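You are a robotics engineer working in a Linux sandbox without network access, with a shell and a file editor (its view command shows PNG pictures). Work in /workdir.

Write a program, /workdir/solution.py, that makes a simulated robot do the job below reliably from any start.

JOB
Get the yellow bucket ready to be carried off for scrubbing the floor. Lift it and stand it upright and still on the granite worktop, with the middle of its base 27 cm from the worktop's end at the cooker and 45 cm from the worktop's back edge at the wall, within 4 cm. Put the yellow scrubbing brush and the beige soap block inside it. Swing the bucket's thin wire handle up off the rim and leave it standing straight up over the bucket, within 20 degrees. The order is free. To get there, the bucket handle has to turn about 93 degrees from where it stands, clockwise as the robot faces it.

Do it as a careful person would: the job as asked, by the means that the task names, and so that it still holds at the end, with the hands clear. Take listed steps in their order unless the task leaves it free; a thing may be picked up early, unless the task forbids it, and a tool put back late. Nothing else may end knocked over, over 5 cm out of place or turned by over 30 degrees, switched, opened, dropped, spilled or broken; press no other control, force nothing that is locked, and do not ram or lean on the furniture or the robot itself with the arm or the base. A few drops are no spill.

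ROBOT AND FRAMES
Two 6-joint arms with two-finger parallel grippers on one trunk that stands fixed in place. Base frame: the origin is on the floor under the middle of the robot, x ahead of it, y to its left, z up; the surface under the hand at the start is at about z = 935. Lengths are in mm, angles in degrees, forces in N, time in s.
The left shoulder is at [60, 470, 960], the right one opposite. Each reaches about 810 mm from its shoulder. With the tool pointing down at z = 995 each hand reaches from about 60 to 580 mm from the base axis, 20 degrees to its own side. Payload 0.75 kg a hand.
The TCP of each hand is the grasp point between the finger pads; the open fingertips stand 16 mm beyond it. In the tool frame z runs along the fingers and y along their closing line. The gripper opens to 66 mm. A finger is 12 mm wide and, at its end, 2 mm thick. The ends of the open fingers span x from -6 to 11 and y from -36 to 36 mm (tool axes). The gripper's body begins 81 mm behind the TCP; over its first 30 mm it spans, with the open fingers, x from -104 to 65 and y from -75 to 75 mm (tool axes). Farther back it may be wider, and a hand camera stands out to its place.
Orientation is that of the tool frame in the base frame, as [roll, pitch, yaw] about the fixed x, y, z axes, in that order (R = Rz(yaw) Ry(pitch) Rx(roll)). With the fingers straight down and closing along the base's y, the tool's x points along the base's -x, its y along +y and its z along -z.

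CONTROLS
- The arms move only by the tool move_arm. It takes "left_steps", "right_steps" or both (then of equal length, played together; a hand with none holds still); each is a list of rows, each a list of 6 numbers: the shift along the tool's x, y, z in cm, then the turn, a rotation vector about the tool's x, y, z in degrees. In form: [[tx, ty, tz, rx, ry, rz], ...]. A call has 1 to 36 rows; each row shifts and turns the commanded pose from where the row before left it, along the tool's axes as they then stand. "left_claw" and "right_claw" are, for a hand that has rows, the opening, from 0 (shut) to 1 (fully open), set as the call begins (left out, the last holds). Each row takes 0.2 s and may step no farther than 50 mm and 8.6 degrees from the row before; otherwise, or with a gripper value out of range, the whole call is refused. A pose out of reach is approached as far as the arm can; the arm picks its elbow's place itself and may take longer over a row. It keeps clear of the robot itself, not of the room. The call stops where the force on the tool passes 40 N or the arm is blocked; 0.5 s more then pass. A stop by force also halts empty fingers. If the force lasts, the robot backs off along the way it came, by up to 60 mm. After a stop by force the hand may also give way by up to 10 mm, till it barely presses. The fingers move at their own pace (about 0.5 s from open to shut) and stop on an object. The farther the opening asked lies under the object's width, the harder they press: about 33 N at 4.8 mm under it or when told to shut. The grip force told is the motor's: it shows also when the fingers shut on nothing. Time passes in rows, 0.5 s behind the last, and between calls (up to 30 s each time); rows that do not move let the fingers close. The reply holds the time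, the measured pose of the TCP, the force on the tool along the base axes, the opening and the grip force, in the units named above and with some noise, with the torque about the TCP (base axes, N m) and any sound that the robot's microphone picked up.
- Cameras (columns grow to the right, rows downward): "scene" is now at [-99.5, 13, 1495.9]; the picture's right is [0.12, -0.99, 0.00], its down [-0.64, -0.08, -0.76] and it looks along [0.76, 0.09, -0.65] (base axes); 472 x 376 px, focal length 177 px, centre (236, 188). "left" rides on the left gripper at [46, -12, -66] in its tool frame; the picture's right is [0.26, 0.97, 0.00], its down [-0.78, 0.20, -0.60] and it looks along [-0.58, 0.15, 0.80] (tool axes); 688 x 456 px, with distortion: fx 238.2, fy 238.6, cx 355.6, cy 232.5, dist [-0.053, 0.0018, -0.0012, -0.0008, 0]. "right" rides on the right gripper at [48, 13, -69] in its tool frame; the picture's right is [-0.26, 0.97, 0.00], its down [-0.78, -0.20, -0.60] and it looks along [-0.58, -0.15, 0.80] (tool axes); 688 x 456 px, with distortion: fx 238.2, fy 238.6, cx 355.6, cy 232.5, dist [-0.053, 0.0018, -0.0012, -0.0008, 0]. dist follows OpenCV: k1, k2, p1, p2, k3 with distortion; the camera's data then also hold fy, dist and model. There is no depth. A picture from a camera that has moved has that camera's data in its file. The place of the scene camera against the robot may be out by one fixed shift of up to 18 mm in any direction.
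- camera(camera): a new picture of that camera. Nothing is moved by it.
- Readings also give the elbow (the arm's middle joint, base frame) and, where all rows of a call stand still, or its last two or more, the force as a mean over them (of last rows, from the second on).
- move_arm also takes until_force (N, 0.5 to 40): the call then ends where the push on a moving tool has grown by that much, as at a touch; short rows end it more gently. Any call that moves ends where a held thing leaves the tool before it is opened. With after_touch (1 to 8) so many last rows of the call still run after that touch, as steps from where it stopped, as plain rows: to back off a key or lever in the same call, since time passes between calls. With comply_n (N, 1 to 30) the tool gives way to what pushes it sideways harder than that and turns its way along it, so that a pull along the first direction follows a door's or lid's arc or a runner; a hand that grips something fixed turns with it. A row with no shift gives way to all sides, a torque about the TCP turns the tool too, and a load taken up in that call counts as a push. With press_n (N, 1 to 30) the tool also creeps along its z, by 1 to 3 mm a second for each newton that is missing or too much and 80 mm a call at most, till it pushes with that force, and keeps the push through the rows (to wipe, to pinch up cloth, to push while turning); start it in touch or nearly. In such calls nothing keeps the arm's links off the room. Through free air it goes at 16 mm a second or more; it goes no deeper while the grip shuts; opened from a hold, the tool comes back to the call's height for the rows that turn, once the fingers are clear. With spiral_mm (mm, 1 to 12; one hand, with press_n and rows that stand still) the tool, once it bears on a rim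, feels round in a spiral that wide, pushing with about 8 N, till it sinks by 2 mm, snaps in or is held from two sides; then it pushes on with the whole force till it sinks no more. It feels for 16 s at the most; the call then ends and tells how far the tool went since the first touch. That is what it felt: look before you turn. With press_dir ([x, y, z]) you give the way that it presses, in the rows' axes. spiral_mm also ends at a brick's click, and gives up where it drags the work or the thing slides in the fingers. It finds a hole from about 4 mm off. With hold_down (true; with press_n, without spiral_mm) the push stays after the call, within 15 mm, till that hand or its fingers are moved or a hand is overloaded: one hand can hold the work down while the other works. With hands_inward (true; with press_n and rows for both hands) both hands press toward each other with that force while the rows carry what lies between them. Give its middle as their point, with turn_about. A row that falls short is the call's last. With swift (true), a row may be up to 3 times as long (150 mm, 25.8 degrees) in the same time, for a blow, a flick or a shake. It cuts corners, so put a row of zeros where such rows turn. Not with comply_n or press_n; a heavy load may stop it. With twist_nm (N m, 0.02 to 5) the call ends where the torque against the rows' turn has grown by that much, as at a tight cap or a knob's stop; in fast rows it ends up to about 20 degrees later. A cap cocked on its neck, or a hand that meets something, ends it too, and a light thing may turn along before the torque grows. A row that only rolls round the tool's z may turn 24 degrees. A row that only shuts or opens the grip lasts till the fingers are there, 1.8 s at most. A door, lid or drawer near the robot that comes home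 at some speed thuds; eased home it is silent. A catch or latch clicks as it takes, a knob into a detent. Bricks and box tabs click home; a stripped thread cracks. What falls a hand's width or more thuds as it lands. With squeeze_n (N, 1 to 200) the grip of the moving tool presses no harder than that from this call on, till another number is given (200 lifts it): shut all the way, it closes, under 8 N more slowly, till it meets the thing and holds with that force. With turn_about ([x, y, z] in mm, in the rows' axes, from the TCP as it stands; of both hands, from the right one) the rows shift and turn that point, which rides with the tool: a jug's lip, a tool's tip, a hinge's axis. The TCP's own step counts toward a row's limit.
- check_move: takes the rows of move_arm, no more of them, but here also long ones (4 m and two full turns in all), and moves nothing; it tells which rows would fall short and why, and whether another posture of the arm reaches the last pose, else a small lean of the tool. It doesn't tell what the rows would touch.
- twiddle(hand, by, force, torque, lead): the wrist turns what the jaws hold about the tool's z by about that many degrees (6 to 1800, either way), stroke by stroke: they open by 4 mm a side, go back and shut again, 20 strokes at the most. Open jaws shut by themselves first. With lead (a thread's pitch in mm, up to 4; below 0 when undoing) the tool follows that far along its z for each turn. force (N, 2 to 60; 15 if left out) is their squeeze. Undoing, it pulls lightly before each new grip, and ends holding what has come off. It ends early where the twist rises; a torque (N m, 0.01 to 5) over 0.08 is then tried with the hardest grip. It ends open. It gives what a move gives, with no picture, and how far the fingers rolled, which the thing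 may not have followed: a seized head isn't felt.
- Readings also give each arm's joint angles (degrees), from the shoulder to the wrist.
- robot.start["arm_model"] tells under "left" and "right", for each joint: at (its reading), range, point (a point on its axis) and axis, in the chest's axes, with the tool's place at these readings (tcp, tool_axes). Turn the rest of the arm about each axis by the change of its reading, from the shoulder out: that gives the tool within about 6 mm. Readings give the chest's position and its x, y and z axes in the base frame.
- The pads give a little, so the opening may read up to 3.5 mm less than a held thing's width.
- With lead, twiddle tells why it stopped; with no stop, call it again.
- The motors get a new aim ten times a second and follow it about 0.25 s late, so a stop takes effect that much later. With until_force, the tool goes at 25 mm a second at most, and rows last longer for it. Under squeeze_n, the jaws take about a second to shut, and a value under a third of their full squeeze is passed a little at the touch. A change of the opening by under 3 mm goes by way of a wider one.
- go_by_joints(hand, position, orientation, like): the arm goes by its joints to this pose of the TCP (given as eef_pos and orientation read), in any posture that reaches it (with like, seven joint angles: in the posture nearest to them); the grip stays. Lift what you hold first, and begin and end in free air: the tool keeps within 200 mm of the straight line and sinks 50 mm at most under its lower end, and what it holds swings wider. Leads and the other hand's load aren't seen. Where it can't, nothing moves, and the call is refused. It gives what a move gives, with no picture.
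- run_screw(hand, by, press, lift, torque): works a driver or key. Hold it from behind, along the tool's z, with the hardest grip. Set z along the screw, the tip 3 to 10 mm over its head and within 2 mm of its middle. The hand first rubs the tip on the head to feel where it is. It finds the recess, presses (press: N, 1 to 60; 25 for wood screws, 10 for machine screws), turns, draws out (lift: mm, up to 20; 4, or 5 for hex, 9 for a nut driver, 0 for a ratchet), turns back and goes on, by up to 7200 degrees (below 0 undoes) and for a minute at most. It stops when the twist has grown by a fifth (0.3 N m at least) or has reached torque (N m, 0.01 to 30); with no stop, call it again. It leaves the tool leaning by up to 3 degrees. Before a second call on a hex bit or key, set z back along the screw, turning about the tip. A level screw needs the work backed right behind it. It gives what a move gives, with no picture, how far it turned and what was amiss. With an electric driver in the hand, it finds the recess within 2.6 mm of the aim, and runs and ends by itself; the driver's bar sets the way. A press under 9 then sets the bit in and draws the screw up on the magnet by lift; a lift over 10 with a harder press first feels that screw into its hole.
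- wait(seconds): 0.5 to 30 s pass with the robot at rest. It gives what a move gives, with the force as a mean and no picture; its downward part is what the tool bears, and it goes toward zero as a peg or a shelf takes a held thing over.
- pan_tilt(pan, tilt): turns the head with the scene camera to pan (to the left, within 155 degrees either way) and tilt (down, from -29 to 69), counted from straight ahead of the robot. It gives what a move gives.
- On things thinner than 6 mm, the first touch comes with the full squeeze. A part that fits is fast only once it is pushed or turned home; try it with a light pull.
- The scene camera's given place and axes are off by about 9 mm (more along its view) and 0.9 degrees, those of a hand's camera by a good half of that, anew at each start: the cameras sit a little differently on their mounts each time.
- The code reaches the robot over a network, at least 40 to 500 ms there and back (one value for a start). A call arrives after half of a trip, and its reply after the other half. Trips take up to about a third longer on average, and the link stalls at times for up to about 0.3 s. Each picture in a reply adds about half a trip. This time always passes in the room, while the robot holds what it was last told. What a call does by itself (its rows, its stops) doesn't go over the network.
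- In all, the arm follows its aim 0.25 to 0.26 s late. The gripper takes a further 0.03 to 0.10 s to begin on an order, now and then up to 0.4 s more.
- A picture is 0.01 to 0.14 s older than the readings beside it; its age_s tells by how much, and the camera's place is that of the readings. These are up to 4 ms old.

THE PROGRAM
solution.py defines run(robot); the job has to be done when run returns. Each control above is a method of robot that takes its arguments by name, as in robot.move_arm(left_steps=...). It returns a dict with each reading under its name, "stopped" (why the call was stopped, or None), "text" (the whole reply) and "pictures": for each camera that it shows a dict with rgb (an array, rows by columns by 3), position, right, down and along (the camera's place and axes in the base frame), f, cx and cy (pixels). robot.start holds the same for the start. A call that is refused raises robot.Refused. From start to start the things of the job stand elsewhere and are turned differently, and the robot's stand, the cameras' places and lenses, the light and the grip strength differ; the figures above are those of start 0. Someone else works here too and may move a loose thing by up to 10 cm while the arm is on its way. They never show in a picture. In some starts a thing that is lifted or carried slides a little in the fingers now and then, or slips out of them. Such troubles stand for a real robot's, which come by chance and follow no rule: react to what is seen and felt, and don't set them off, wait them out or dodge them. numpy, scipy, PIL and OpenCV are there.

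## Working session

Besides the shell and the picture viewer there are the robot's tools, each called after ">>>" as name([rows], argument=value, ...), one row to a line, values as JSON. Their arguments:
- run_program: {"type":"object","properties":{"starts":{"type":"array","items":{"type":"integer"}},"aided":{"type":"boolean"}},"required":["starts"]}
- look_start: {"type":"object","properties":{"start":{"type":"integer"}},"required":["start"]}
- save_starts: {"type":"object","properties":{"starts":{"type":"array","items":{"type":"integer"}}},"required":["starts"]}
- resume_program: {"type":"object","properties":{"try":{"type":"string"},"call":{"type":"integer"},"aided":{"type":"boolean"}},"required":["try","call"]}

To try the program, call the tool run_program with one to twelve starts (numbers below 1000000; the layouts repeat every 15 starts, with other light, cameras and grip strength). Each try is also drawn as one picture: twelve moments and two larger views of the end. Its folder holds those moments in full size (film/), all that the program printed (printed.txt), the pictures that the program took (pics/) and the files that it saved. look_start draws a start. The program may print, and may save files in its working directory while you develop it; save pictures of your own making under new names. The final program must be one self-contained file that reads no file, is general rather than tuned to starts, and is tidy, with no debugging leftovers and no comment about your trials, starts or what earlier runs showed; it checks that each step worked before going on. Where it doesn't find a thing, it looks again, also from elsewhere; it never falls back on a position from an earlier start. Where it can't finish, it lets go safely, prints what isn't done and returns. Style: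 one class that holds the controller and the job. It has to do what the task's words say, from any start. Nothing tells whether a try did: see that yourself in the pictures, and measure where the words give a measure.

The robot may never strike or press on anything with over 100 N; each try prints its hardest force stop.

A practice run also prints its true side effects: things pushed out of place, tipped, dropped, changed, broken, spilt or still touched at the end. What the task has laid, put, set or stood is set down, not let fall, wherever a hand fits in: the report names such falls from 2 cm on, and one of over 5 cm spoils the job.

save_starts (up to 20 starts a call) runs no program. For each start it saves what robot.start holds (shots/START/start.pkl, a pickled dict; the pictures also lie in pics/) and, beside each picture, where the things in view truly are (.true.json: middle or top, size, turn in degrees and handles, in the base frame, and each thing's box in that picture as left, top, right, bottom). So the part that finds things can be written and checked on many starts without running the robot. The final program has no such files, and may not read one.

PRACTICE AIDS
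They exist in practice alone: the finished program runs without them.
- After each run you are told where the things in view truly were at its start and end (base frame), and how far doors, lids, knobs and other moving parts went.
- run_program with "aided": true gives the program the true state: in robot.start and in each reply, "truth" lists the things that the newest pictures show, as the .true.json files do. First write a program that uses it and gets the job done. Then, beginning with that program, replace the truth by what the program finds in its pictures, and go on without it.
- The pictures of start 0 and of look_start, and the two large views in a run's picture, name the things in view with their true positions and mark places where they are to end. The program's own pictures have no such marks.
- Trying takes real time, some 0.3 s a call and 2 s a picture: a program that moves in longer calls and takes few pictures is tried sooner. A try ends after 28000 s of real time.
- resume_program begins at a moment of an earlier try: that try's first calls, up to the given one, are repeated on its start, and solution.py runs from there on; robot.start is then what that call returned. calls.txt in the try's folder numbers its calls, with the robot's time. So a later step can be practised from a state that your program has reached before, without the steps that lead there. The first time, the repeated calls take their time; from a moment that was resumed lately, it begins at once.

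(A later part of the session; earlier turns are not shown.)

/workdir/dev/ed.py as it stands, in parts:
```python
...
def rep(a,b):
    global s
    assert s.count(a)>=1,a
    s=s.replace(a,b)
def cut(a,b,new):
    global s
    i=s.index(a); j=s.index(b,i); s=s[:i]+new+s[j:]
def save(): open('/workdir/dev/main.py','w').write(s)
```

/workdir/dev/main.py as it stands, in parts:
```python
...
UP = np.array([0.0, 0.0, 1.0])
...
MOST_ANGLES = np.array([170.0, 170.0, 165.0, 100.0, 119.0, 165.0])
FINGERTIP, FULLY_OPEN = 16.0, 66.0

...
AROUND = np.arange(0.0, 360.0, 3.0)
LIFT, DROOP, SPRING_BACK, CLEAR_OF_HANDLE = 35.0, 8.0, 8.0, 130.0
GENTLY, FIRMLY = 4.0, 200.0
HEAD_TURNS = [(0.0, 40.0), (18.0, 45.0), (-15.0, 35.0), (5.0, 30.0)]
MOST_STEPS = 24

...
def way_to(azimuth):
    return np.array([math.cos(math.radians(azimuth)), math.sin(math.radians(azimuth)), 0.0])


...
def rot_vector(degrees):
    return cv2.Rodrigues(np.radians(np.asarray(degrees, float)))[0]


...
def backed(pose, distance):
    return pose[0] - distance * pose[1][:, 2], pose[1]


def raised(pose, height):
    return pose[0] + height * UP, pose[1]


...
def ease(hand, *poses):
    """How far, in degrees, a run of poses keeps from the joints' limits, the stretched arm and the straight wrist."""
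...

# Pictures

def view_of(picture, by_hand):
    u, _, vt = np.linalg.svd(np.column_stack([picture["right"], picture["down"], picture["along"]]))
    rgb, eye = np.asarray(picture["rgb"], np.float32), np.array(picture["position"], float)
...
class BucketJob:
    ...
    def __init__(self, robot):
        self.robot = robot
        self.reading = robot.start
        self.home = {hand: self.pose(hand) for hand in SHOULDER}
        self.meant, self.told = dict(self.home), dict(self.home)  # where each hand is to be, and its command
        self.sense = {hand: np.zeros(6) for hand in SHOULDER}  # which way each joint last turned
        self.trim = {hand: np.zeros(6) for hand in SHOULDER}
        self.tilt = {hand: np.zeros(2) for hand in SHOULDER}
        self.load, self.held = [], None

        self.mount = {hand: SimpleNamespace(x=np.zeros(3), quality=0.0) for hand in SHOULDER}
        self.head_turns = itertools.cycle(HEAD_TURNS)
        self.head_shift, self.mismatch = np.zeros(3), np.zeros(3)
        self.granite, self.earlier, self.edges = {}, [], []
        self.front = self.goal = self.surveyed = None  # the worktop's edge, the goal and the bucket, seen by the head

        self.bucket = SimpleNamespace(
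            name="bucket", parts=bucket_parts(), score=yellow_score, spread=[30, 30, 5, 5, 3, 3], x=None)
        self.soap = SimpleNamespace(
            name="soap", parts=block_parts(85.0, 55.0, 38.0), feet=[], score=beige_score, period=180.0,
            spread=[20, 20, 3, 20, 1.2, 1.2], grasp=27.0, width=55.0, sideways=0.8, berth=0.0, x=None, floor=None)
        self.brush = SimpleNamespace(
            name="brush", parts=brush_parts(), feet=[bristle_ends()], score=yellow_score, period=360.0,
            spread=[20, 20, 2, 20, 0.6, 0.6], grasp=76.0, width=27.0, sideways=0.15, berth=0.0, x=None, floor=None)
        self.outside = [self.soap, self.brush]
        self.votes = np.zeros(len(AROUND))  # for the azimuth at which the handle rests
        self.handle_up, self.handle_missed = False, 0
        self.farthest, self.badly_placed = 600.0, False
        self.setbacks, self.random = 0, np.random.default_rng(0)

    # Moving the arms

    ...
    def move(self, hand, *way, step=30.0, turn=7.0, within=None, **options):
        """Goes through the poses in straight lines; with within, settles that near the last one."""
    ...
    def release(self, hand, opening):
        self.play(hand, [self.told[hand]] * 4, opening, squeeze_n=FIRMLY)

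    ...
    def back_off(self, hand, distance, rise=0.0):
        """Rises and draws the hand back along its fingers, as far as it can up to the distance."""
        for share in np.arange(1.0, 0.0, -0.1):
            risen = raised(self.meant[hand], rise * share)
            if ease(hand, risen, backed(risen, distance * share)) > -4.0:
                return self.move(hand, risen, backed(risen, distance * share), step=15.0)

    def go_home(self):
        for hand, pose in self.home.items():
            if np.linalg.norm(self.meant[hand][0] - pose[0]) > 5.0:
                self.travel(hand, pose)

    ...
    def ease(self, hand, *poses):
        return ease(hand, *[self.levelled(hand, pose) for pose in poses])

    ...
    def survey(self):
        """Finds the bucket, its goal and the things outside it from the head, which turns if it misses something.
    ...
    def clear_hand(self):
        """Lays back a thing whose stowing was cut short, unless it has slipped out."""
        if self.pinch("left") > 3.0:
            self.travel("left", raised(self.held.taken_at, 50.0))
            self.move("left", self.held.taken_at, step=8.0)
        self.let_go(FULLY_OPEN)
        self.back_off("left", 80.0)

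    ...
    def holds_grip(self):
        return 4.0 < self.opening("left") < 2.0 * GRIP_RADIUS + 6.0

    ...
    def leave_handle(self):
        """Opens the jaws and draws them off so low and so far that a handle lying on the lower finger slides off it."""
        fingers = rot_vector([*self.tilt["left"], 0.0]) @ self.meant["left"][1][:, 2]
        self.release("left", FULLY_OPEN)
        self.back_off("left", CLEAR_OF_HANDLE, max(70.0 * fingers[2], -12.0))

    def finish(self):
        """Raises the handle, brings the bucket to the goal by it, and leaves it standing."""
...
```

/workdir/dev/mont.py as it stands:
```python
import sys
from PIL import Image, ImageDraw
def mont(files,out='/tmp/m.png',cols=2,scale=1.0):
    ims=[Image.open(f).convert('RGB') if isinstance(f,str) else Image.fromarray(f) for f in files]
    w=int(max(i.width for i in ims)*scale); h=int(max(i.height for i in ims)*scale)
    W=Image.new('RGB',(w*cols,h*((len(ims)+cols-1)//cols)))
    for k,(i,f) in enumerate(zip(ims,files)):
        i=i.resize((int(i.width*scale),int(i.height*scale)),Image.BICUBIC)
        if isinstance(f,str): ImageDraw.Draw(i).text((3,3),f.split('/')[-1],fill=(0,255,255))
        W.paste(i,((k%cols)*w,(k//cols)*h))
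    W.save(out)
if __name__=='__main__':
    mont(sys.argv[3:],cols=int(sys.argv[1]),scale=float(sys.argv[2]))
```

```bash
cd /workdir/dev && sed -n 900,1320p main.py
```

```text
        """How badly a spot suits the loading: too far for the left arm, or too near the things to be picked."""
        far = apart(spot, SHOULDER["left"])
        cost = max(far - 490.0, 0.0) ** 2 / 900.0 + max(far - self.farthest, 0.0) / 2.0
        for thing in self.outside:
            if thing.x is not None:
                near = apart(spot, thing.x)
                cost += max(215.0 - near, 0.0) ** 2 / 400.0 + max(thing.berth - near, 0.0) / 2.0
        return cost

    def loading_spot(self):
        spots = [np.array([self.front + x, self.goal[1] + y, TABLE])
                 for x in (100.0, 120.0, 140.0) for y in np.arange(-60.0, 200.0, 5.0)]
        return min(spots, key=lambda spot: self.unfitness(spot) + apart(spot, SHOULDER["right"]) / 200.0)

    @staticmethod
    def handle_astray(spot, side):
        return abs(wrap(side - azimuth_of(SHOULDER["left"][:2] - spot[:2])))

    def is_staged(self, centre, side, spot):
        """Whether a bucket at a place, with its handle to a side, is about as fit for loading as at the best spot."""
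        return self.unfitness(centre) < self.unfitness(spot) + 2.0 and self.handle_astray(centre, side) < 65.0

    def rim_grasps(self):
        """The grasps on the rim that a hand can make, each with how awkward it is.

        A canted grasp reaches farther, but tilts the bucket at first, and so is the last resort."""
        centre, (handle, doubt) = self.bucket.x, self.handle_side()
        body = hand_points(56.0)
        body = body[body[:, 2] < -70.0]
        leans, grasps = (-56, -50, -40, -25, 0, 25, 40, 50, 56), []
        for hand, *grasp in itertools.product(SHOULDER, range(0, 360, 10), leans, (-1, 1), (0, 10, 20)):
            (side, lean, _, cant), pose = grasp, rim_pose(centre, *grasp)
            poses = [backed(pose, 90.0), pose, raised(rim_pose(centre, *grasp, DROOP), LIFT)]
            off, margin = abs(wrap(side - handle)), self.ease(hand, *poses)
            if off > 30.0 + doubt and margin > 4.0 and self.gaps(hand, poses, body).min() > 0.0:
                at_handle = 2.0 * (off < 105.0 + doubt) + 2.0 * (abs(off - 90.0) < 15.0) + (off > 160.0)
                awkward = (lean / 40.0) ** 4 + 4.0 * cant + at_handle + max(14.0 - margin, 0.0) / 6.0
                grasps.append((awkward + self.whim(), hand, grasp))
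        return grasps

    def plan_rim_carry(self, spot, grasps, margin):
        """The hand, its grasp, the turn and the way that bring the bucket nearest to how it is to stand."""
        centre, handle = self.bucket.x[:3], self.handle_side()[0]
        halts = [np.array([self.front + 100.0, y, TABLE]) for y in np.arange(spot[1], self.goal[1] - 140.0, -30.0)]
        ends = []
        for place, turn in itertools.product([spot] + halts[:5], range(-120, 121, 10)):
            astray = max(self.handle_astray(place, handle + turn) - 30.0, 0.0)
            unready = not self.is_staged(place, handle + turn, spot)
            cost = abs(turn) / 40.0 + astray / 6.0 + apart(place, spot) / 8.0 + 6.0 * unready
            ends.append((cost, at_height(place - self.surveyed, 0.0), turn))
        pairs = sorted(itertools.product(grasps, ends), key=lambda pair: pair[0][0] + pair[1][0])
        for (_, hand, grasp), (_, shift, turn) in pairs:
            def pose_at(share):
                side, lean, flip, cant = grasp
                pose = rim_pose(centre + shift * share, side + turn * share, lean, flip, cant * (1.0 - share), DROOP)
                return self.levelled(hand, pose)

            if ease(hand, raised(pose_at(1.0), LIFT)) > margin:
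                way = [pose_at(share) for share in np.linspace(0.0, 1.0, 9)]
                if ease(hand, *[raised(pose, LIFT) for pose in way], way[-1], backed(way[-1], 60.0)) > margin:
                    return hand, grasp, turn, way
        raise RuntimeError("no hand can carry the bucket by its rim")

    def carry_by_rim(self):
        """Brings the bucket to the loading spot, or as near to that as one grasp allows."""
        spot = self.loading_spot()
        hand, grasp, _, _ = self.plan_rim_carry(spot, self.rim_grasps(), 4.0)
        try:
            self.close_in(hand, self.bucket, lambda: rim_pose(self.bucket.x, *grasp), (90.0, 50.0), 56.0)
            if abs(wrap(grasp[0] - self.handle_side()[0])) < 25.0:
                raise RuntimeError("the handle's grip lies where the rim was to be taken")
            _, _, turn, way = self.plan_rim_carry(spot, [(0.0, hand, grasp)], -4.0)
            pose = self.levelled(hand, rim_pose(self.bucket.x, *grasp))
            self.move(hand, backed(pose, 50.0), pose, step=12.0, within=3.0)
            if self.pinch(hand) < 2.0:
                raise RuntimeError("the fingers missed the rim")
            self.carry(hand, way)
            self.note_turn(turn)
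        finally:
            self.release(hand, 56.0)
            self.back_off(hand, 70.0, 20.0)

    def carry(self, hand, way, plumb=False):
        """Lifts the bucket a little, takes it over the poses of the way and sets it down, also if that is cut short.

        With plumb, the grip is eased just above the worktop, so that what it holds turns by the bucket's weight."""
        try:
            self.move(hand, raised(way[0], LIFT), step=10.0)
            self.move(hand, *[raised(pose, LIFT) for pose in way], step=15.0, turn=4.0)
            if plumb:
                self.move(hand, raised(way[-1], 0.8 * LIFT), step=6.0)
                self.pinch(hand, GENTLY)
        finally:
            if self.opening(hand) > 2.0:
                place = self.pose(hand)[0] if plumb else self.meant[hand][0]
                height = way[0][0][2] - (1.0 if plumb else 3.0)
                self.move(hand, (at_height(place, height), self.meant[hand][1]), step=5.0)

    # Loading the bucket

    @staticmethod
    def grasp_pose(thing, heading, lean, sideways):
        heading += wrap(thing.x[3] - heading, 180.0)
        axes = tool(heading, lean, sideways)
        return thing.x[:3] + UP * thing.grasp - way_to(heading) * 8.0 * math.sin(math.radians(lean)), axes

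    def plan_pick(self, thing):
        """The heading, the lean and the sideways lean with which the hand best gets at a thing."""
        points, plans = hand_points(FULLY_OPEN), []
        for style in itertools.product(thing.x[3] + np.array([0.0, 180.0]), range(0, 51, 5), range(-55, 56, 5)):
            pose, lean, sideways = self.grasp_pose(thing, *style), style[1], abs(style[2])
            poses = [backed(pose, 80.0), raised(pose, 50.0), pose]
            margin = self.ease("left", *poses)
            if margin > 2.0:
                gap = self.gaps("left", poses, points[points[:, 2] < 0.0], ignore=thing).min()
                extreme = max(lean - 45.0, 0.0) + max(sideways - 40.0, 0.0)
                awkward = 0.2 * abs(lean - 15.0) + thing.sideways * sideways + 3.0 * extreme + self.whim()
                plans += [(awkward - 0.6 * min(margin, 10.0) - 0.5 * min(gap, 20.0), *style)] * int(gap > 0.0)
        if not plans:
            thing.berth, self.badly_placed = min(apart(thing.x, self.bucket.x) + 30.0, 260.0), True
            raise RuntimeError(f"the hand cannot get at the {thing.name}")
        return min(plans)[1:]

    def lookout(self, spot):
        """A pose in which the left hand, and so its camera, points at a spot from a little way off, or None."""
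        heading = azimuth_of(spot[:2] - SHOULDER["left"][:2])
        for back, lean in itertools.product((150.0, 190.0, 230.0, 300.0), range(15, 70, 5)):
            pose = backed((at_height(spot, TABLE + 40.0), tool(heading, lean)), back)
            if ease("left", pose) > 5.0 and self.gaps("left", [pose], hand_points(FULLY_OPEN))[0] > 25.0:
                return pose
        return None

    def seek(self, thing):
        """Whether the left hand's camera finds a thing: where the head saw it, or else anywhere on the worktop."""
        spots = [np.array([self.front + x, self.goal[1] + y])
                 for y in (300.0, 150.0, 450.0, 0.0) for x in (300.0, 130.0)]
        for spot in spots if thing.x is None else [thing.x[:2]] + spots:
            pose = self.lookout(spot)
            if pose is not None:
                self.travel("left", pose, FULLY_OPEN)
                view = self.look("left")
                guesses = self.search(view, thing, spot - 150.0, spot + 150.0)
                found = self.fit(view, thing, [np.r_[guess[:4], self.tilt["left"]] for guess in guesses])
                if found is not None and found.quality > 0.6:
                    thing.x, self.tilt["left"] = found.x, found.x[4:]
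                    return True
        return False

    def pick(self, thing):
        """Takes hold of a thing and lifts it a little. Returns the hand's lean forwards and sideways."""
        style = self.plan_pick(thing)
        try:
            self.close_in("left", thing, lambda: self.grasp_pose(thing, *style), (80.0, 35.0, 0.0), FULLY_OPEN)
            if abs(self.pinch("left") - thing.width + 2.0) > 7.0:
                raise RuntimeError(f"the fingers missed the {thing.name}")
        except RuntimeError:
            self.release("left", FULLY_OPEN)
            self.back_off("left", 80.0)
            raise
        point, axes = self.grasp_pose(thing, *style)
        self.load = [(part @ rot_z(thing.x[3]).T + thing.x[:3] - point) @ axes for part in thing.parts + thing.feet]
        self.held, thing.taken_at, thing.underside = thing, self.meant["left"], (thing.x[:3] - point) @ axes
        self.move("left", raised(thing.taken_at, 50.0), step=12.0)
        return style[1:]

    def plan_way_in(self, thing, lean, sideways):
        """Poses from over the rim down to where the held thing rests on the floor or on what is there already.

        A thing held aslant is sunk a little farther, so that it levels out between the fingers and does not drop."""
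        centre = self.bucket.x
        ahead = azimuth_of(centre[:2] - SHOULDER["left"][:2])
        held, points = np.vstack(self.load), hand_points(min(thing.width + 15.0, FULLY_OPEN))

        def best_pose(height, tip_below, rolls, sink):
            options = []
            for tip, roll in itertools.product(range(tip_below - 20, tip_below + 21, 5), rolls):
                axes = tool(ahead, lean + tip, sideways * roll)
                turned = held @ axes.T
                middle = (turned.min(0) + turned.max(0)) / 2
                middle[2] = turned[:, 2].min() + sink * (thing.underside @ axes[2] - turned[:, 2].min())
                for forward, left in itertools.product(range(-24, 25, 4), (-8, 0, 8)):
                    pose = centre[:3] + height * UP - middle + rot_z(ahead) @ [forward, left, 0.0], axes
                    margin = self.ease("left", pose)
                    if margin > 2.0:
                        hand_room = min(gap_in_bucket(centre, arm_points("left", pose, points)), 16.0)
                        room = hand_room + 1.5 * min(gap_in_bucket(centre, turned + pose[0]), 14.0)
                        askew = 0.3 * abs(tip - tip_below) + 0.1 * (1.0 - roll) * abs(sideways)
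                        cost = askew + 0.03 * math.hypot(forward, left) - room - min(margin, 8.0)
                        options.append((cost, tip, roll, pose))
            if not options:
                self.farthest, self.badly_placed = apart(centre, SHOULDER["left"]) - 25.0, True
                raise RuntimeError("the hand cannot reach into the bucket")
            return min(options, key=lambda option: option[0])[1:]

        way, tip, rolls = [], 0, (1.0, 0.5, 0.0)
        for height in np.linspace(FLOOR + (8.0 if thing is self.soap else 36.0), RIM + 35.0, 7):
            tip, roll, pose = best_pose(height, tip, rolls, 0.0 if way else 0.55)
            way, rolls = [pose] + way, (roll,)
        return way

    def look_into_bucket(self):
        """Refits the bucket from above. Returns the colours of its floor."""
        ahead = azimuth_of(self.bucket.x[:2] - SHOULDER["left"][:2])
        over = at_height(self.bucket.x, TABLE + RIM + 60.0)
        poses = [(over - 2.0 * lean * way_to(ahead), tool(ahead, lean)) for lean in (30.0, 38.0, 46.0)]
        self.travel("left", max(poses, key=lambda pose: min(ease("left", pose), 2.0)), FULLY_OPEN)
        self.look_closer("left", self.bucket, all_round=True)
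        return floor_colours(self.look("left"), self.bucket.x)

    def lower_in(self, thing, style):
        """Sets the held thing down in the bucket and takes the hand out again."""
        way = [self.levelled("left", pose) for pose in self.plan_way_in(thing, *style)]
        self.travel("left", way[0])
        if self.follow_bucket() > 12.0:
            raise RuntimeError("the bucket has been moved")
        try:
            self.move("left", *way[:2], step=15.0, turn=4.0, within=4.0)
            self.move("left", *way[2:], step=10.0, turn=4.0)
            if self.opening("left") < 3.0:
                raise RuntimeError(f"the {thing.name} has slipped out")
            self.let_go(thing.width + 15.0)
        finally:
            above = [pose for pose in way[:0:-1] if pose[0][2] > self.meant["left"][0][2]]
            self.move("left", *above, way[0], step=20.0, turn=5.0)

    def let_go(self, opening):
        self.release("left", opening)
        self.load, self.held = [], None

    def stow(self, thing):
        """Puts a thing in the bucket and sees that it is there; one that has slipped may be there already."""
        floor = self.look_into_bucket()
        tilt_at_bucket = self.tilt["left"]
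        if self.seek(thing):
            thing.floor = floor
            style = self.pick(thing)
            self.tilt["left"] = tilt_at_bucket
            self.lower_in(thing, style)
            floor = self.look_into_bucket()
        if thing.floor is None or not floor_differs(thing.floor, floor):
            raise RuntimeError(f"the {thing.name} is not to be seen")
        self.outside.remove(thing)

    def clear_hand(self):
        """Lays back a thing whose stowing was cut short, unless it has slipped out."""
        if self.pinch("left") > 3.0:
            self.travel("left", raised(self.held.taken_at, 50.0))
            self.move("left", self.held.taken_at, step=8.0)
        self.let_go(FULLY_OPEN)
        self.back_off("left", 80.0)

    # The handle

    def glide(self, poses, **options):
        self.move("left", *[self.levelled("left", pose) for pose in poses], **options)

    def plan_swing(self):
        """The style in which the hand can best raise the handle and then carry the bucket by it."""
        plans = []
        for style in itertools.product(range(-35, 36, 5), (-1, 1)):
            poses = hook_poses(self.bucket.x, style) + arc_poses(self.bucket.x, style)
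            way = [self.levelled("left", pose) for pose in poses]
            margin = min(ease("left", backed(way[0], 80.0), *way), self.plan_haul(way[-1])[0])
            plans += [(abs(style[0]) / 5.0 - min(margin, 12.0) + self.whim(), style)] * int(margin > 1.0)
        if not plans:
            self.badly_placed = True
            raise RuntimeError("the hand cannot get under the handle")
        return min(plans)[1]

    def plan_haul(self, pose):
        """For a hand that holds the standing handle in a pose: its ease, the bucket's turn and its way to the goal.

        To reach a far goal the hand tips up about the handle's grip, which lowers the wrist."""
        plans, shift, grip_axis = [], self.goal - self.surveyed, way_to(self.bucket.x[3] + 90.0)
        for turn, tip in itertools.product(range(-81, 82, 9), (0.0, 8.0, 16.0)):
            way = []
            for share in np.linspace(0.0, 1.0, 5):
                tipped = pose[0], rot_vector(share * tip * grip_axis) @ pose[1]
                way.append(carried(tipped, self.bucket.x[:3], share * shift, share * turn))
            margin = ease("left", *[raised(each, LIFT) for each in way], way[-1], backed(way[-1], CLEAR_OF_HANDLE))
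            plans.append((min(margin, 12.0) - abs(turn) / 10.0 - 0.75 * tip, margin, turn, way))
        return max(plans, key=lambda plan: plan[0])[1:]

    def fit_grip(self):
        """The bucket's place and turn as the resting handle's grip shows them, white against the wall."""
        view, grip = self.look("left"), grip_parts(HANDLE_AT_REST)
        score = white_score(view) * view.free * covered(view, as_seen(view, self.bucket.parts, self.bucket.x), 0)
        spread = [3, 3, 4, 8, 0.01, 0.01]
        found = fit_outline(view, score, lambda x: as_seen(view, grip, x), self.bucket.x, spread, (24, 14, 8, 4))
        if found.quality < 0.4:
            raise RuntimeError("the handle's grip is not where it was")
        return found.x

    def hook_handle(self, style):
        """Lifts the resting handle on the lower finger till it leans."""
        self.close_in("left", self.bucket, lambda: hook_poses(self.bucket.x, style)[0], (80.0, 40.0, 0.0), FULLY_OPEN)
        way = hook_poses(self.fit_grip(), style)
        self.glide(way[:2], step=5.0, within=2.0)
        self.handle_up = True
        self.glide(way[2:], step=7.0)

    def retake_handle(self, style):
        """Brings the open jaws round the grip of the standing handle."""
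        self.close_in("left", self.bucket, lambda: hook_poses(self.bucket.x, style)[-1], (60.0, 0.0), FULLY_OPEN)
        self.glide(arc_poses(self.bucket.x, style), step=10.0, within=2.0)

    def holds_grip(self):
        return 4.0 < self.opening("left") < 2.0 * GRIP_RADIUS + 6.0

    def pinch_grip(self, force):
        self.pinch("left", force)
        if not self.holds_grip():
            self.handle_missed += 1
            raise RuntimeError("the fingers do not hold the handle's grip")
        self.handle_missed = 0

    def stand_handle(self, style):
        """Sets the leaning handle upright, held so gently that its grip turns between the fingers.

        That narrows the opening, which can end a call as if the grip were lost; the move is then taken up again."""
        with contextlib.suppress(RuntimeError):
            self.look_closer("left", self.bucket)
        way = arc_poses(self.bucket.x, style)
        self.glide(way[:1], step=5.0, within=2.0)
        self.pinch_grip(GENTLY)
        for part in (way[1:4], way[4:]):
            try:
                self.glide(part, step=7.0)
            except RuntimeError:
                if not self.holds_grip():
                    raise
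                self.glide(part[-1:], step=7.0)

    def haul(self):
        """Carries the bucket to the goal by its handle, which hangs plumb as it is set down."""
        _, turn, way = self.plan_haul(self.meant["left"])
        self.pinch_grip(FIRMLY)
        self.carry("left", way, plumb=True)
        self.note_turn(turn)
        self.bucket.x[3] += turn
        self.follow_bucket()

    def relieve_handle(self):
        """Takes the last of the bucket's weight off the arm, and makes up for the arm's springing back with that."""
        place, axes = self.meant["left"]
        place = at_height(place - SPRING_BACK * way_to(self.bucket.x[3]), self.pose("left")[0][2])
        self.move("left", (place, axes))

    def leave_handle(self):
        """Opens the jaws and draws them off so low and so far that a handle lying on the lower finger slides off it."""
        fingers = rot_vector([*self.tilt["left"], 0.0]) @ self.meant["left"][1][:, 2]
        self.release("left", FULLY_OPEN)
        self.back_off("left", CLEAR_OF_HANDLE, max(70.0 * fingers[2], -12.0))

    def finish(self):
        """Raises the handle, brings the bucket to the goal by it, and leaves it standing."""
        style = self.plan_swing()
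        try:
            if self.handle_up:
                self.retake_handle(style)
            else:
                self.hook_handle(style)
                self.stand_handle(style)
            self.follow_bucket()
            for _ in range(3):
                self.haul()
                if apart(self.surveyed, self.goal) < 0.35 * PLACE_TOLERANCE:
                    break
            self.relieve_handle()
        finally:
            self.leave_handle()

    # The job

    def undone(self, share):
        """What is not done, judged with a share of the tolerance."""
        left = [f"the {thing.name} is not in the bucket" for thing in self.outside]
        if not self.handle_up:
            left.append("the handle does not stand upright")
        if self.goal is None or apart(self.surveyed, self.goal) > share * PLACE_TOLERANCE:
            left.append("the bucket is not at its place")
        return left

    def take_step(self):
        unready = len(self.outside) == 2 and not self.is_staged(self.bucket.x, self.bucket.x[3], self.loading_spot())
        if unready or self.badly_placed:
            self.badly_placed = False
            self.carry_by_rim()
        elif self.outside:
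            self.stow(self.outside[0])
        else:
            self.finish()

    def take_stock(self):
        """Empties the hand, takes the arms out of the head's view and surveys the worktop."""
        if self.held:
            self.clear_hand()
        self.go_home()
        self.survey()

    def work(self):
        self.look("scene")
        self.look("left")
        for steps_left in range(MOST_STEPS, -1, -1):
            try:
                self.take_stock()
                if not self.undone(0.6) or not steps_left:
                    break
                self.take_step()
                self.setbacks = 0
            except (RuntimeError, ValueError, cv2.error, self.robot.Refused) as trouble:
                print("Trying again:", trouble)
                self.setbacks += 1
        print("Not done: " + "; ".join(self.undone(1.0)) if self.undone(1.0) else "The bucket stands ready.")


def run(robot):
    BucketJob(robot).work()
```

```bash
cd /workdir/dev && cat harness.py force_ajar.py force_fall.py build.sh tail.sh ed.py hs5.py
```

```text
import pickle, traceback, re
RESUME=None; Trouble=RuntimeError
np.set_printoptions(precision=0, suppress=True, linewidth=200)
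class Spy:
    def __init__(s,robot):
        s._r=robot; s.start=robot.start; s.Refused=robot.Refused; s.log=[('start',{},robot.start)]; s.truth={}; s._t(robot.start); s.n=0; s.out=[]; s.fits=[]
    def _t(s,rep):
        for t in rep.get('truth') or []: s.truth[t['name']]=t
    def __getattr__(s,n):
        f=getattr(s._r,n)
        def g(**k):
            rep=f(**k); s.n+=1; s._t(rep); s.log.append((n,k,rep))
            if n=='move_arm':
                h='left' if 'left_steps' in k else 'right'
                s.say(f"{h[0]}{len(k[h+'_steps'])} {np.array(rep[h+'_eef_pos'])} e={np.array(rep[h+'_eef_pos'])-s.job.meant[h][0]} w={rep[h+'_gripper_width']} {(rep['stopped'] or '')[:70]}{s.changes()}")
            return rep
        return g
    def state(s):
        ex=''; T=s.truth
        for n,k in (('bucket','B'),('soap block','S'),('scrubbing brush','R')):
            if n in T: ex+=f" {k}{[int(v) for v in T[n]['centre']]}y{T[n]['yaw']:.0f}t{T[n]['tilt']:.0f}".replace(', ',',')
        if 'bucket handle' in T: ex+=f" H{T['bucket handle']['now']:.0f}"
        return ex
    def changes(s):
        now=s.state().split(); old=s.__dict__.get('old',[]); s.old=now; return ' '.join(w for w in now if w not in old)
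    def say(s,t): s.out.append(re.sub(r'\.(?=[ \]])|np.float64|array','',re.sub(r' +',' ',f"#{s.n} {t}")).replace('[ ','['))
class Traced(BucketJob):
    def fit(s,view,thing,guesses,*a):
        r=super().fit(view,thing,guesses,*a); t=s.robot.truth.get({'soap':'soap block','brush':'scrubbing brush'}.get(thing.name,thing.name))
        if r is not None: s.robot.fits.append((s.robot.n,thing.name,r.x.copy(),view.eye,view.tcp))
        if r is None: s.robot.say(f"fit {thing.name} none")
        elif t: s.robot.say(f"fit {thing.name} {'hand' if view.by_hand else 'scene'} q{r.quality:.2f} err={r.x[:3]-[*t['centre'][:2],949]} yaw {wrap(r.x[3]-t['yaw']+90*(thing is s.bucket),180 if thing is s.soap else 360):.0f} tilt {r.x[4:]}")
        else: s.robot.say(f"fit {thing.name} q{r.quality:.2f} {r.x}")
        return r
for _n in [n for n in vars(BucketJob) if n.startswith('plan_') or n in ('carry_by_rim','stow','finish','stand_handle','haul','clear_hand','survey','fit_grip')]:
    def _w(n):
        def f(s,*a,**k):
            if not n.startswith('plan_') and n not in ('survey','fit_grip'): s.robot.say(f"{n} {[getattr(v,'name',v) for v in a]}")
            try: r=getattr(BucketJob,n)(s,*a,**k)
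            except Trouble as t: s.robot.say(f"TROUBLE in {n}: {t}"); raise
            if n.startswith('plan_') and n not in ('plan_way_in','plan_haul'): s.robot.say(f"{n} -> "+re.sub(r'(\.\d)\d+',r'\1',str(r[:3])))
            if n=='survey': s.robot.say(f"goal {s.goal[:2]} bucket {s.bucket.x[:2]} handle {np.array(s.handle_side())} up {s.handle_up}")
            if n=='fit_grip': s.robot.say(f"grip -> {r}")
            return r
        return f
    setattr(Traced,_n,_w(_n))
_fd=floor_differs
def floor_differs(a,b):
    c=(b-a)[~np.isnan(b-a)].reshape(-1,2); print('floor',len(c),(c.std(0)*1000).round()); return _fd(a,b)
def run(robot):
    robot=Spy(robot); robot.job=Traced(robot)
    try:
        if RESUME:
            j=robot.job; j.home=RESUME['home']; j.told=RESUME['told']; j.meant=dict(j.home); j.outside=[t for t in j.outside if t.name in RESUME['outside']]
            j.votes=np.maximum(-(wrap(AROUND-RESUME['side'])/5)**2,-30)
        robot.job.work()
    except Exception: robot.say(traceback.format_exc()); print(traceback.format_exc()[-600:])
    finally:
        robot.say(f"mounts {[(m.x,round(float(m.quality),2)) for m in robot.job.mount.values()]}")
        pickle.dump(robot.log,open('log.pkl','wb')); pickle.dump(robot.fits,open('fits.pkl','wb')); open('trace.txt','w').write('\n'.join(robot.out)+'\n')
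        print(robot.state())

def _steps(s, tag, ws):
    s.robot.say('STEPS '+tag); s.look("left")
    for w in ws:
        s.release("left", w); s.look("left")
def _leave(s):
    side = way_to(s.bucket.x[3]); axis = way_to(s.bucket.x[3] + 90.0)
    s.n_leave = getattr(s, "n_leave", 0) + 1
    _steps(s, 'stand', (20.0, 26.0, 32.0))
    if s.n_leave == 1:
        s.pinch("left", GENTLY)
        s.move("left", (s.meant["left"][0] + 24.0 * side - 2.0 * UP, s.meant["left"][1]), step=8.0)
        _steps(s, 'lean', (20.0, 26.0, 32.0))
        place, axes = s.meant["left"]
        for back, down, pitch in ((25, 9, 4), (45, 24, 9), (60, 42, 15)):
            s.move("left", (place + back * side - down * UP, rot_vector(-pitch * axis) @ axes), step=8.0)
        s.back_off("left", 80.0)
    else:
        s.release("left", FULLY_OPEN); s.back_off("left", 80.0)
BucketJob.leave_handle = _leave

FORCED = -14.0
_rh = BucketJob.relieve_handle
def _relieve(s):
    global SPRING_BACK
    keep = SPRING_BACK
    if not hasattr(s, "forced"):
        s.forced = 1; SPRING_BACK = FORCED
    try: _rh(s)
    finally: SPRING_BACK = keep
BucketJob.relieve_handle = _relieve
cd /workdir/dev; if [ "$1" = final ]; then cp main.py ../solution.py; else cat main.py harness.py > ../solution.py; fi; python -m py_compile ../solution.py
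for r in "$@"; do echo "== $r"; awk '/ stand_handle /{f=1} f' $r/trace.txt | grep -v "mounts\|fit bucket" | sed 's/ S\[[^ ]*//; s/ R\[[^ ]*//' | cut -c1-120; done
s=open('/workdir/dev/main.py').read()
def rep(a,b):
    global s
    assert s.count(a)>=1,a
    s=s.replace(a,b)
def cut(a,b,new):
    global s
    i=s.index(a); j=s.index(b,i); s=s[:i]+new+s[j:]
def save(): open('/workdir/dev/main.py','w').write(s)
exec(open('hs3.py').read().split('def old')[0])
import main, inspect
src=inspect.getsource(main.handle_stands).replace('> 0.12',''); exec(src)
def VV(i):
    v=V(i); tint(v,np.median(granite_samples(v),axis=0)); return v
pos,neg=[],[]; g=np.random.default_rng(0)
for run,items in res:
    vs=[VV(i) for i in items]
    for k,i in enumerate(items):
        up=abs(i[8])<15
        earlier=[v.light for v,e in zip(vs,items[:k]) if abs(e[8])>80 and (up or apart(e[7],i[7])>30)]
        if not earlier or (not up and k and apart(items[k-1][7],i[7])<5 and run[-4:]!='4501'): continue
        for rep in range(3):
            x=i[7]+(rep>0)*np.r_[g.normal(0,2,2),0,g.normal(0,7),0,0]
            (pos if up else neg).append((round(float(handle_stands(vs[k],earlier,x)),3),run[8:],k,rep))
print(len(pos),sorted(pos)[:8]); print(len(neg),sorted(neg)[::-1][:8])
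```

```bash
cd /workdir/runs && for r in 033_start3032 033_start3051; do echo == $r; awk '/STEPS stand/{f=1} f' $r/trace.txt | grep -v "mounts\|fit bucket" | sed 's/ S\[[^ ]*//; s/ R\[[^ ]*//' | cut -c1-120 | head -24; done; for r in 033_start3044 033_start3046; do echo == $r; awk '/STEPS stand/{f=1} f' $r/trace.txt | grep -v "mounts\|fit bucket" | sed 's/ S\[[^ ]*//; s/ R\[[^ ]*//' | cut -c1-120 | head -18; done; ls 033_start3032 033_start3032/pics | tail -30
```

```text
== 033_start3032
#184 STEPS stand
#186 l4 [514 51 1253] e=[2 1 0] w=19.5 H-0
#188 l4 [515 51 1254] e=[3 1 1] w=25.4 
#190 l4 [514 51 1254] e=[2 1 2] w=31.4 
#192 l8 [515 51 1253] e=[3 1 0] w=13.5 
#193 l4 [492 60 1249] e=[2 2 -1] w=13.2 H13
#193 STEPS lean
#195 l4 [491 60 1250] e=[1 2 -1] w=20.5 H17
#197 l4 [490 60 1250] e=[1 2 -1] w=26.7 H21
#199 l4 [490 61 1251] e=[1 2 0] w=32.0 H23
#201 l4 [469 69 1240] e=[3 2 -1] w=31.7 H33
#202 l4 [450 76 1226] e=[2 1 -1] w=31.7 H44
#203 l3 [434 80 1208] e=[0 0 -1] w=31.7 H55
#204 l7 [369 106 1249] e=[0 0 1] w=31.7 H93
#205 l24 [302 474 1159] e=[2 4 2] w=31.7 
#206 goal [493 57] bucket [503 51] handle [159 4] up False
#206 finish []
#206 plan_swing -> (0, -1)
#207 l24 [336 122 1220] e=[-2 4 5] w=65.7 
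#209 l4 [362 115 1188] e=[-2 4 6] w=65.7 
#210 l2 [364 112 1180] e=[0 1 -2] w=65.7 
#212 l4 [390 99 1153] e=[-1 1 -1] w=65.7 
#214 grip -> [503 55 949 160 3 -6]
#215 l6 [405 91 1160] e=[-0 1 -2] w=65.7 
== 033_start3051
#92 STEPS stand
#94 l4 [444 -4 1261] e=[-1 -2 1] w=20.0 
#96 l4 [444 -4 1262] e=[-1 -2 1] w=26.0 
#98 l4 [444 -4 1262] e=[-1 -2 1] w=32.0 
#100 l8 [445 -5 1261] e=[-1 -3 0] w=11.5 
#101 l4 [445 22 1259] e=[-1 -0 0] w=11.5 H12
#101 STEPS lean
#103 l4 [444 23 1258] e=[-1 1 -1] w=20.5 H20
#105 l4 [444 23 1258] e=[-2 1 -1] w=26.5 H24
#107 l4 [444 23 1258] e=[-2 1 -0] w=31.5 H26
#109 l4 [444 45 1246] e=[-2 -1 -4] w=31.5 H36
#110 l4 [444 65 1231] e=[-2 -2 -3] w=31.5 H46
#111 l3 [444 81 1215] e=[-1 -1 -1] w=31.5 H55
#112 l7 [438 152 1247] e=[-1 -3 -1] w=31.5 B[448,4,1055]y180t0 H93
#113 l13 [300 470 1159] e=[-0 -0 1] w=31.5 
#114 goal [444 13] bucket [443 16] handle [90 2] up False
#114 finish []
#114 plan_swing -> (0, -1)
#115 l12 [443 200 1210] e=[0 0 1] w=65.5 
#117 l4 [437 168 1186] e=[-0 1 -1] w=65.5 
#119 l4 [438 135 1159] e=[-1 1 -1] w=65.5 
#121 grip -> [436 13 957 87 0 -1]
#122 l6 [443 118 1170] e=[2 2 -0] w=65.8 B[448,3,1055]y180t0 H92
#123 l2 [442 116 1170] e=[1 -1 -0] w=65.8 H91
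== 033_start3044
#112 STEPS stand
#114 l4 [503 81 1252] e=[0 -4 0] w=20.2 H-2
#116 l4 [504 81 1252] e=[0 -5 0] w=26.2 
#118 l4 [504 81 1252] e=[1 -5 0] w=32.2 
#120 l8 [504 81 1252] e=[1 -5 -0] w=13.2
#121 l4 [500 106 1249] e=[1 -3 -1] w=13.0 H12
#121 STEPS lean
#123 l4 [500 107 1250] e=[1 -2 0] w=20.1 H15
#125 l4 [499 107 1250] e=[0 -2 -0] w=26.1 H20
#127 l4 [499 107 1250] e=[0 -2 -0] w=32.2 H24
#129 l4 [495 131 1240] e=[0 -3 -1] w=32.2 H33
#130 l4 [490 150 1226] e=[-1 -3 -0] w=32.2 H44
#131 l3 [487 166 1209] e=[-1 -2 0] w=32.1 H54
#132 l7 [474 236 1246] e=[-0 -2 0] w=32.1 H93
#133 l12 [301 469 1158] e=[0 -1 0] w=32.1 
#134 goal [500 104] bucket [504 95] handle [100 2] up False
#134 finish []
#134 plan_swing -> (-5, -1)
== 033_start3046
#94 STEPS stand
#96 l4 [457 31 1263] e=[1 2 1] w=20.5 B[452,46,1055]y-121t0 H4
#98 l4 [458 31 1264] e=[2 2 2] w=26.5 
#100 l4 [458 31 1264] e=[2 2 2] w=32.4 
#102 l8 [459 30 1261] e=[3 1 -2] w=8.6 B[453,45,1055]y-121t0 H3
#103 l4 [437 42 1258] e=[2 2 -3] w=8.4 B[446,49,1055]y-120t0 H13
#103 STEPS lean
#105 l4 [435 43 1260] e=[0 3 -0] w=20.5 H18
#107 l4 [435 43 1260] e=[0 3 -0] w=25.7 H22
#109 l4 [435 44 1261] e=[0 4 1] w=31.9 H24
#111 l4 [413 53 1251] e=[1 1 -1] w=31.9 H33
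#112 l4 [396 62 1236] e=[1 1 -0] w=31.9 H43
#113 l3 [382 69 1219] e=[0 1 1] w=31.6 H53
#114 l7 [315 101 1251] e=[-1 0 1] w=31.6 B[445,49,1055]y-120t0 H93
#115 l27 [301 470 1158] e=[1 -1 1] w=31.6 
#116 goal [442 44] bucket [442 44] handle [152 3] up False
#116 finish []
#116 plan_swing -> (0, 1)
231_left.json
231_left.png
237_scene.json
237_scene.png
239_left.json
239_left.png
242_left.json
242_left.png
244_left.json
244_left.png
245_left.json
245_left.png
249_left.json
249_left.png
255_scene.json
255_scene.png
262_scene.json
262_scene.png
269_scene.json
269_scene.png
271_left.json
271_left.png
273_left.json
273_left.png
275_left.json
275_left.png
277_left.json
277_left.png
281_scene.json
281_scene.png
```

```bash
cd /workdir/dev && cp main.py main_v10.py && python - <<'EOF'
exec(open('ed.py').read())
rep("LIFT, DROOP, SPRING_BACK, CLEAR_OF_HANDLE = 35.0, 8.0, 8.0, 130.0", "LIFT, DROOP, SPRING_BACK = 35.0, 8.0, 8.0")
rep("FINGERTIP, FULLY_OPEN = 16.0, 66.0", "FINGERTIP, AJAR, FULLY_OPEN = 16.0, 36.0, 66.0")
rep("MOST_STEPS = 24", "MOST_STEPS, MOST_BLIND_STEPS = 24, 4")
rep('''

# Pictures
''', '''

def parting_poses(pose, side):
    """Jaws that are ajar leave the standing handle's grip, and then sink and dip towards the side that they came from.

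    A handle that has fallen onto the lower finger would jam there in a straight pull; this way it slides off."""
    place, axes = backed(pose, 30.0)
    return (place, axes), (place + 60.0 * way_to(side) - 44.0 * UP, rot_vector(-15.0 * way_to(side + 90.0)) @ axes)


# Pictures
''')
rep('''            margin = ease("left", *[raised(each, LIFT) for each in way], way[-1], backed(way[-1], CLEAR_OF_HANDLE))
''', '''            parting = parting_poses(way[-1], self.bucket.x[3] + turn)
            margin = ease("left", *[raised(each, LIFT) for each in way], way[-1], *parting, backed(parting[-1], 60.0))
''')
cut("    def leave_handle(self):", "    def finish(self):", '''    def leave_handle(self):
        if self.holds_grip():
            self.release("left", AJAR)
            way = parting_poses(self.meant["left"], self.bucket.x[3])
            if ease("left", *way) > -4.0:
                self.move("left", *way, step=8.0)
        else:
            self.release("left", FULLY_OPEN)
        self.back_off("left", 80.0)

''')
rep('''        self.setbacks, self.random = 0, np.random.default_rng(0)
''', '''        self.setbacks, self.random = 0, np.random.default_rng(0)
        self.blind_steps = 0  # since the last survey that succeeded
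''')
rep('''            left.append("the bucket is not at its place")
        return left
''', '''            left.append("the bucket is not at its place")
        if self.blind_steps:
            left.append("how the bucket and its handle stand now could not be seen")
        return left
''')
rep('''        if self.held:
            self.clear_hand()
        self.go_home()
        self.survey()
''', '''        self.blind_steps += 1
        if self.held:
            self.clear_hand()
        self.go_home()
        self.survey()
        self.blind_steps = 0
''')
rep('''                self.setbacks += 1
        print(''', '''                self.setbacks += 1
                if self.blind_steps >= MOST_BLIND_STEPS:
                    break
        print(''')
save()
EOF
awk 'length>120' main.py; cat p3.py; cat sim.py | head -120
```

```text
exec(open('dv2.py').read())
import time
floor_differs=lambda *a:True
class F2:
    def __init__(s,i): s.start=pickle.load(open(f'../shots/{i}/start.pkl','rb'))
    def camera(s,camera): return s.start
class J(BucketJob):
    def play(s,hand,aims,opening=None,**k): s.told[hand]=aims[-1]
    def settle(s,*a): pass
    def pose(s,hand): return s.meant[hand] if hasattr(s,"meant") else BucketJob.pose(s,hand)
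    def travel(s,hand,pose,opening=None):
        t=time.time(); s.rec=None; BucketJob.travel(s,hand,pose,opening)
        g=s.gaps(hand,s.rec,np.vstack([hand_points(66),*s.load])); s.out+=f" [{len(s.rec)} {g.min():.0f}/{min(g[0],g[-1]):.0f}]"; s.tmax=max(s.tmax,time.time()-t)
    def move(s,hand,*way,**k): s.rec=[s.meant[hand],*way]; BucketJob.move(s,hand,*way,**k)
    def look_closer(s,*a,**k): return 0
    def follow_bucket(s): return 0
    def seek(s,thing): s.travel('left',s.lookout(thing.x[:2])); return True
    def pinch(s,hand,force=0): return s.w
    def opening(s,hand): return s.w
    def fit_grip(s): return s.bucket.x
for i in map(int,sys.argv[1:]) if sys.argv[1:] else range(15):
    j=J(F2(i)); j.w=66; j.tmax=0; j.look('scene'); j.survey(); spot=j.loading_spot(); j.out=f"{i}"
    try:
        for k in range(4):
            hand,g,turn,way=j.plan_rim_carry(spot,j.rim_grasps(),4.0); H=j.handle_side()[0]; j.out+=f" {hand[0]}"
            j.travel(hand,backed(rim_pose(j.bucket.x,*g),90))
            place=j.bucket.x[:3]+way[-1][0]-rim_pose(j.bucket.x,g[0]+turn,*g[1:3],0,DROOP)[0]
            j.votes=-(wrap(AROUND-H-turn)/6)**2; j.bucket.x[:3]=place; j.surveyed=place; j.bucket.x[3]=H+turn
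            j.meant[hand]=way[-1]; j.back_off(hand,70,20); j.go_home()
            if j.is_staged(j.bucket.x,j.bucket.x[3],spot): break
        for th in list(j.outside):
            if th.x is None: j.out+=' UNSEEN'; j.outside.remove(th); continue
            j.w=th.width-2; j.out+=' '+th.name; j.stow(th); j.go_home()
        j.w=15; j.out+=f' finish {j.plan_swing()}'
        def fb(): j.surveyed=j.goal.copy(); j.bucket.x[:3]=j.goal
        st=j.plan_swing(); j.hook_handle(st); j.stand_handle(st); j.follow_bucket=fb; ph=j.plan_haul(j.meant['left']); j.out+=f" {ph[0]:.0f},{ph[1]:.0f}"; j.haul(); j.back_off('left',80); j.go_home()
    except Trouble as t: j.out+=f' TROUBLE {t}'
    print(j.out,f'{j.tmax:.1f}s')
exec(open('dv2.py').read())
import io, contextlib, collections
START=pickle.load(open('../shots/0/start.pkl','rb'))
class R:
    start=START
    class Refused(Exception): pass
class J(BucketJob):
    def setup(s,seed):
        g=s.g=np.random.default_rng(seed); U=g.uniform
        s.corner=np.array([g.choice([285.,335.]),g.choice([-270.,-220.,-170.]),TABLE]); c=s.corner
        s.T={'bucket':np.r_[c+[U(95,260),U(80,195),0],U(-180,180),0,0]}
        while True:
            a=np.r_[c+[U(29,240),U(470,590),0],U(-180,180),0,0]; b=np.r_[c+[U(190,330),U(460,635),0],U(-180,180),0,0]
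            if s.clear(a,b): break
        s.T['soap'],s.T['brush']=a,b
        s.truetilt={h:g.normal(0,3,2).clip(-7,7) for h in SHOULDER}; s.off=np.r_[g.normal(0,10,2),0]
        s.victim=g.choice(['bucket','soap','brush','none']); s.when=g.integers(0,3) if s.victim=='bucket' else 0
        s.log=[]; s.w=66; s.mingap=99; s.nstep=0
    def clear(s,a,b):
        pts=lambda x,l:np.array([x[:3]+way_to(x[3])*t for t in np.linspace(-l,l,7)])
        return np.linalg.norm(pts(a,20)[:,None]-pts(b,55),axis=2).min()>75
    def look(s,c): pass
    def play(s,hand,aims,opening=None,**k): s.told[hand]=aims[-1]
    def settle(s,*a): pass
    def pose(s,hand): return s.meant[hand] if hasattr(s,"meant") else BucketJob.pose(s,hand)
    def seen(s,n): return s.T[n]+np.r_[s.off+s.head_shift,0,0,0]
    def find_bucket(s,v): return s.seen('bucket')[:3]
    def vote(s,w): s.votes=-(wrap(AROUND-s.T['bucket'][3])/w)**2
    def take_in(s,v):
        s.surveyed=s.find_bucket(v); s.vote(8); s.bucket.x=np.r_[s.surveyed,s.T['bucket'][3],0,0]
        c=s.corner+s.off+s.head_shift; s.front,s.goal=c[0],c+[165,270,0]
        for t in s.outside:
            if t is not s.held: t.x=s.seen(t.name)
    def disturb(s,thing):
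        if thing.name==s.victim:
            s.when-=1
            if s.when==-1:
                for _ in range(50):
                    x=s.T[thing.name].copy(); x[:3]+=way_to(s.g.uniform(0,360))*s.g.uniform(60,100); r=x[:3]-s.corner
                    m=85 if thing is s.bucket else 45
                    oth={**s.T,thing.name:x}; out=[t.name for t in s.outside]
                    if r[0]>m and r[1]>m and r[1]<680 and all(apart(oth['bucket'],oth[n])>(165 if n=='brush' else 135) for n in out) and (len(out)<2 or s.clear(oth['soap'],oth['brush'])):
                        s.T[thing.name]=x; s.log.append(f'MOVED {thing.name}'); return
    def look_closer(s,hand,thing,all_round=False):
        before=thing.x; thing.x=s.T[thing.name].copy(); s.tilt[hand]=s.truetilt[hand]+s.g.normal(0,.6,2)
        if thing is s.bucket: s.vote(4); s.mismatch=thing.x[:3]-s.surveyed
        return apart(before,thing.x)
    def close_in(s,hand,thing,*a): s.disturb(thing); BucketJob.close_in(s,hand,thing,*a)
    def seek(s,thing):
        p=s.lookout(thing.x[:2])
        if p is None: s.log.append('no lookout')
        else: s.travel('left',p)
        s.look_closer('left',thing); return True
    def pinch(s,hand,force=0): s.w=s.want; return s.w
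    def release(s,*a): s.w=66
    def opening(s,hand): return s.w
    def fit_grip(s): return s.bucket.x
    def carry(s,hand,way,plumb=False):
        BucketJob.carry(s,hand,way,plumb); d=way[-1][1]@way[0][1].T; turn=math.degrees(math.atan2(d[1,0],d[0,0]))
        b=s.T['bucket']; b[:2]=(way[-1][0]+rot_z(turn)@(b[:3]-way[0][0]))[:2]; b[3]+=turn; s.log.append(hand[0].upper() if not plumb else 'haul')
        for t in s.outside:
            if apart(b,s.T[t.name])<130: s.log.append('BUMP')
    def carry_by_rim(s): s.want=4.4; BucketJob.carry_by_rim(s)
    def stow(s,t): s.want=t.width-2; BucketJob.stow(s,t); s.log.append(t.name)
    def finish(s): s.want=12; BucketJob.finish(s)
    def take_step(s):
        s.nstep+=1
        try: BucketJob.take_step(s)
        except Trouble as t: s.log.append(f'<{t}>'); raise
floor_colours=lambda *a:1
floor_differs=lambda *a:True
def one(seed):
    j=J(R()); j.setup(seed); T0={k:(v[:4]-np.r_[0,0,949,0])[[0,1,3]].round() for k,v in j.T.items()}; o=io.StringIO()
    with contextlib.redirect_stdout(o): j.work()
    ok='stands ready' in o.getvalue()
    log=[f"{k}x{n}" if (n:=len(list(g)))>1 else k for k,g in itertools.groupby(j.log)]
    return seed,ok,j.nstep,' '.join(log)[:330],j.corner[:2],T0,{k:v[[0,1,3]].round() for k,v in j.T.items()},j.truetilt
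if __name__=='__main__' and len(sys.argv)>2:
    from multiprocessing import Pool
    seeds=range(int(sys.argv[1]),int(sys.argv[2])) if sys.argv[1]!='s' else [int(a) for a in sys.argv[2:]]
    res=Pool(2).map(one,seeds,1)
    print('ok',sum(r[1] for r in res),'of',len(res),'steps',sorted(collections.Counter(r[2] for r in res).items()))
    for r in res:
        if not r[1] or r[2]>8 or 'BUMP' in r[3] or sys.argv[1]=='s': print(r[0],r[1],r[2],r[3],'\n     ',r[4],' '.join(f"{k}{v}" for k,v in r[6].items()),r[7]['left'])
```

```bash
cd /workdir/dev && export OMP_NUM_THREADS=1 && cat dv2.py | head -20; sed -i "s/j.haul(); j.back_off('left',80); j.go_home()/j.haul(); j.relieve_handle(); j.out+=f\" part {ease('left',*parting_poses(j.meant['left'],j.bucket.x[3])):.0f}\"; j.leave_handle(); j.go_home()/" p3.py && time python p3.py 2>&1 | sed 's/\[[^]]*\]//g' | cut -c1-150
```

```text
exec(open('/workdir/dev/main.py').read())
import pickle, json, sys, glob
from PIL import Image
from mont import mont
np.set_printoptions(precision=1, suppress=True, linewidth=200)
def overlay(view,parts,score=None,k=1,reach=4,im=None):
    if im is None: im=cv2.resize(view.rgb.astype(np.uint8),None,fx=k,fy=k,interpolation=cv2.INTER_CUBIC)
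    m=match_outline(view,score if score is not None else np.zeros(view.rgb.shape[:2],np.float32),parts,reach,200)
    for p,o,s in zip(m.pixels,m.offset,m.seen):
        if np.abs(p).max()<3000: cv2.circle(im,tuple((((p+.5)*k-.5)*8).astype(int)),7,(0,0,255) if abs(o)<2.5 else (255,0,0) if s else (0,255,255),-1,cv2.LINE_AA,3)
    return im
class Fake:
    def __init__(s,start): s.start=start
    def camera(s,camera): return s.rep
def views(run):
    """yields call number, camera, view, truth, job, fits made on it"""
    d=glob.glob(f'/workdir/runs/{run}*')[0]
    L=pickle.load(open(d+'/log.pkl','rb')); F=pickle.load(open(d+'/fits.pkl','rb')); T={}
    j=BucketJob(Fake(L[0][2]))
    for n,(name,k,rep) in enumerate(L):
0 r   l   soap       brush       finish (0, -1)  18,0 part 34  0.1s
1 r   soap       brush       finish (0, 1)  22,0 part 23  0.1s
2 r   l   soap       brush       finish (0, 1)  16,0 part 33  0.1s
3 r   l   soap       brush       finish (0, -1)  15,0 part 32  0.1s
4 r   l   soap       brush       finish (0, -1)  20,0 part 35  0.1s
5 l   l   soap       brush       finish (0, 1)  23,0 part 24  0.1s
6 r   soap       brush       finish (-10, -1)  12,18 part 30  0.1s
7 l   soap       brush       finish (0, -1)  25,0 part 25  0.1s
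8 r   l   soap       brush       finish (0, -1)  26,0 part 29  0.1s
9 r   l   soap       brush       finish (0, 1)  23,0 part 27  0.1s
10 r   soap       brush       finish (0, -1)  20,0 part 23  0.1s
11 r   soap       brush       finish (0, 1)  22,0 part 29  0.1s
12 l   l   soap       brush       finish (0, 1)  23,0 part 25  0.1s
13 r   soap       brush       finish (10, -1)  16,0 part 17  0.1s
14 r   l   soap       brush       finish (0, -1)  30,0 part 33  0.1s
real	1m7.107s
user	1m4.398s
sys	0m2.915s
```

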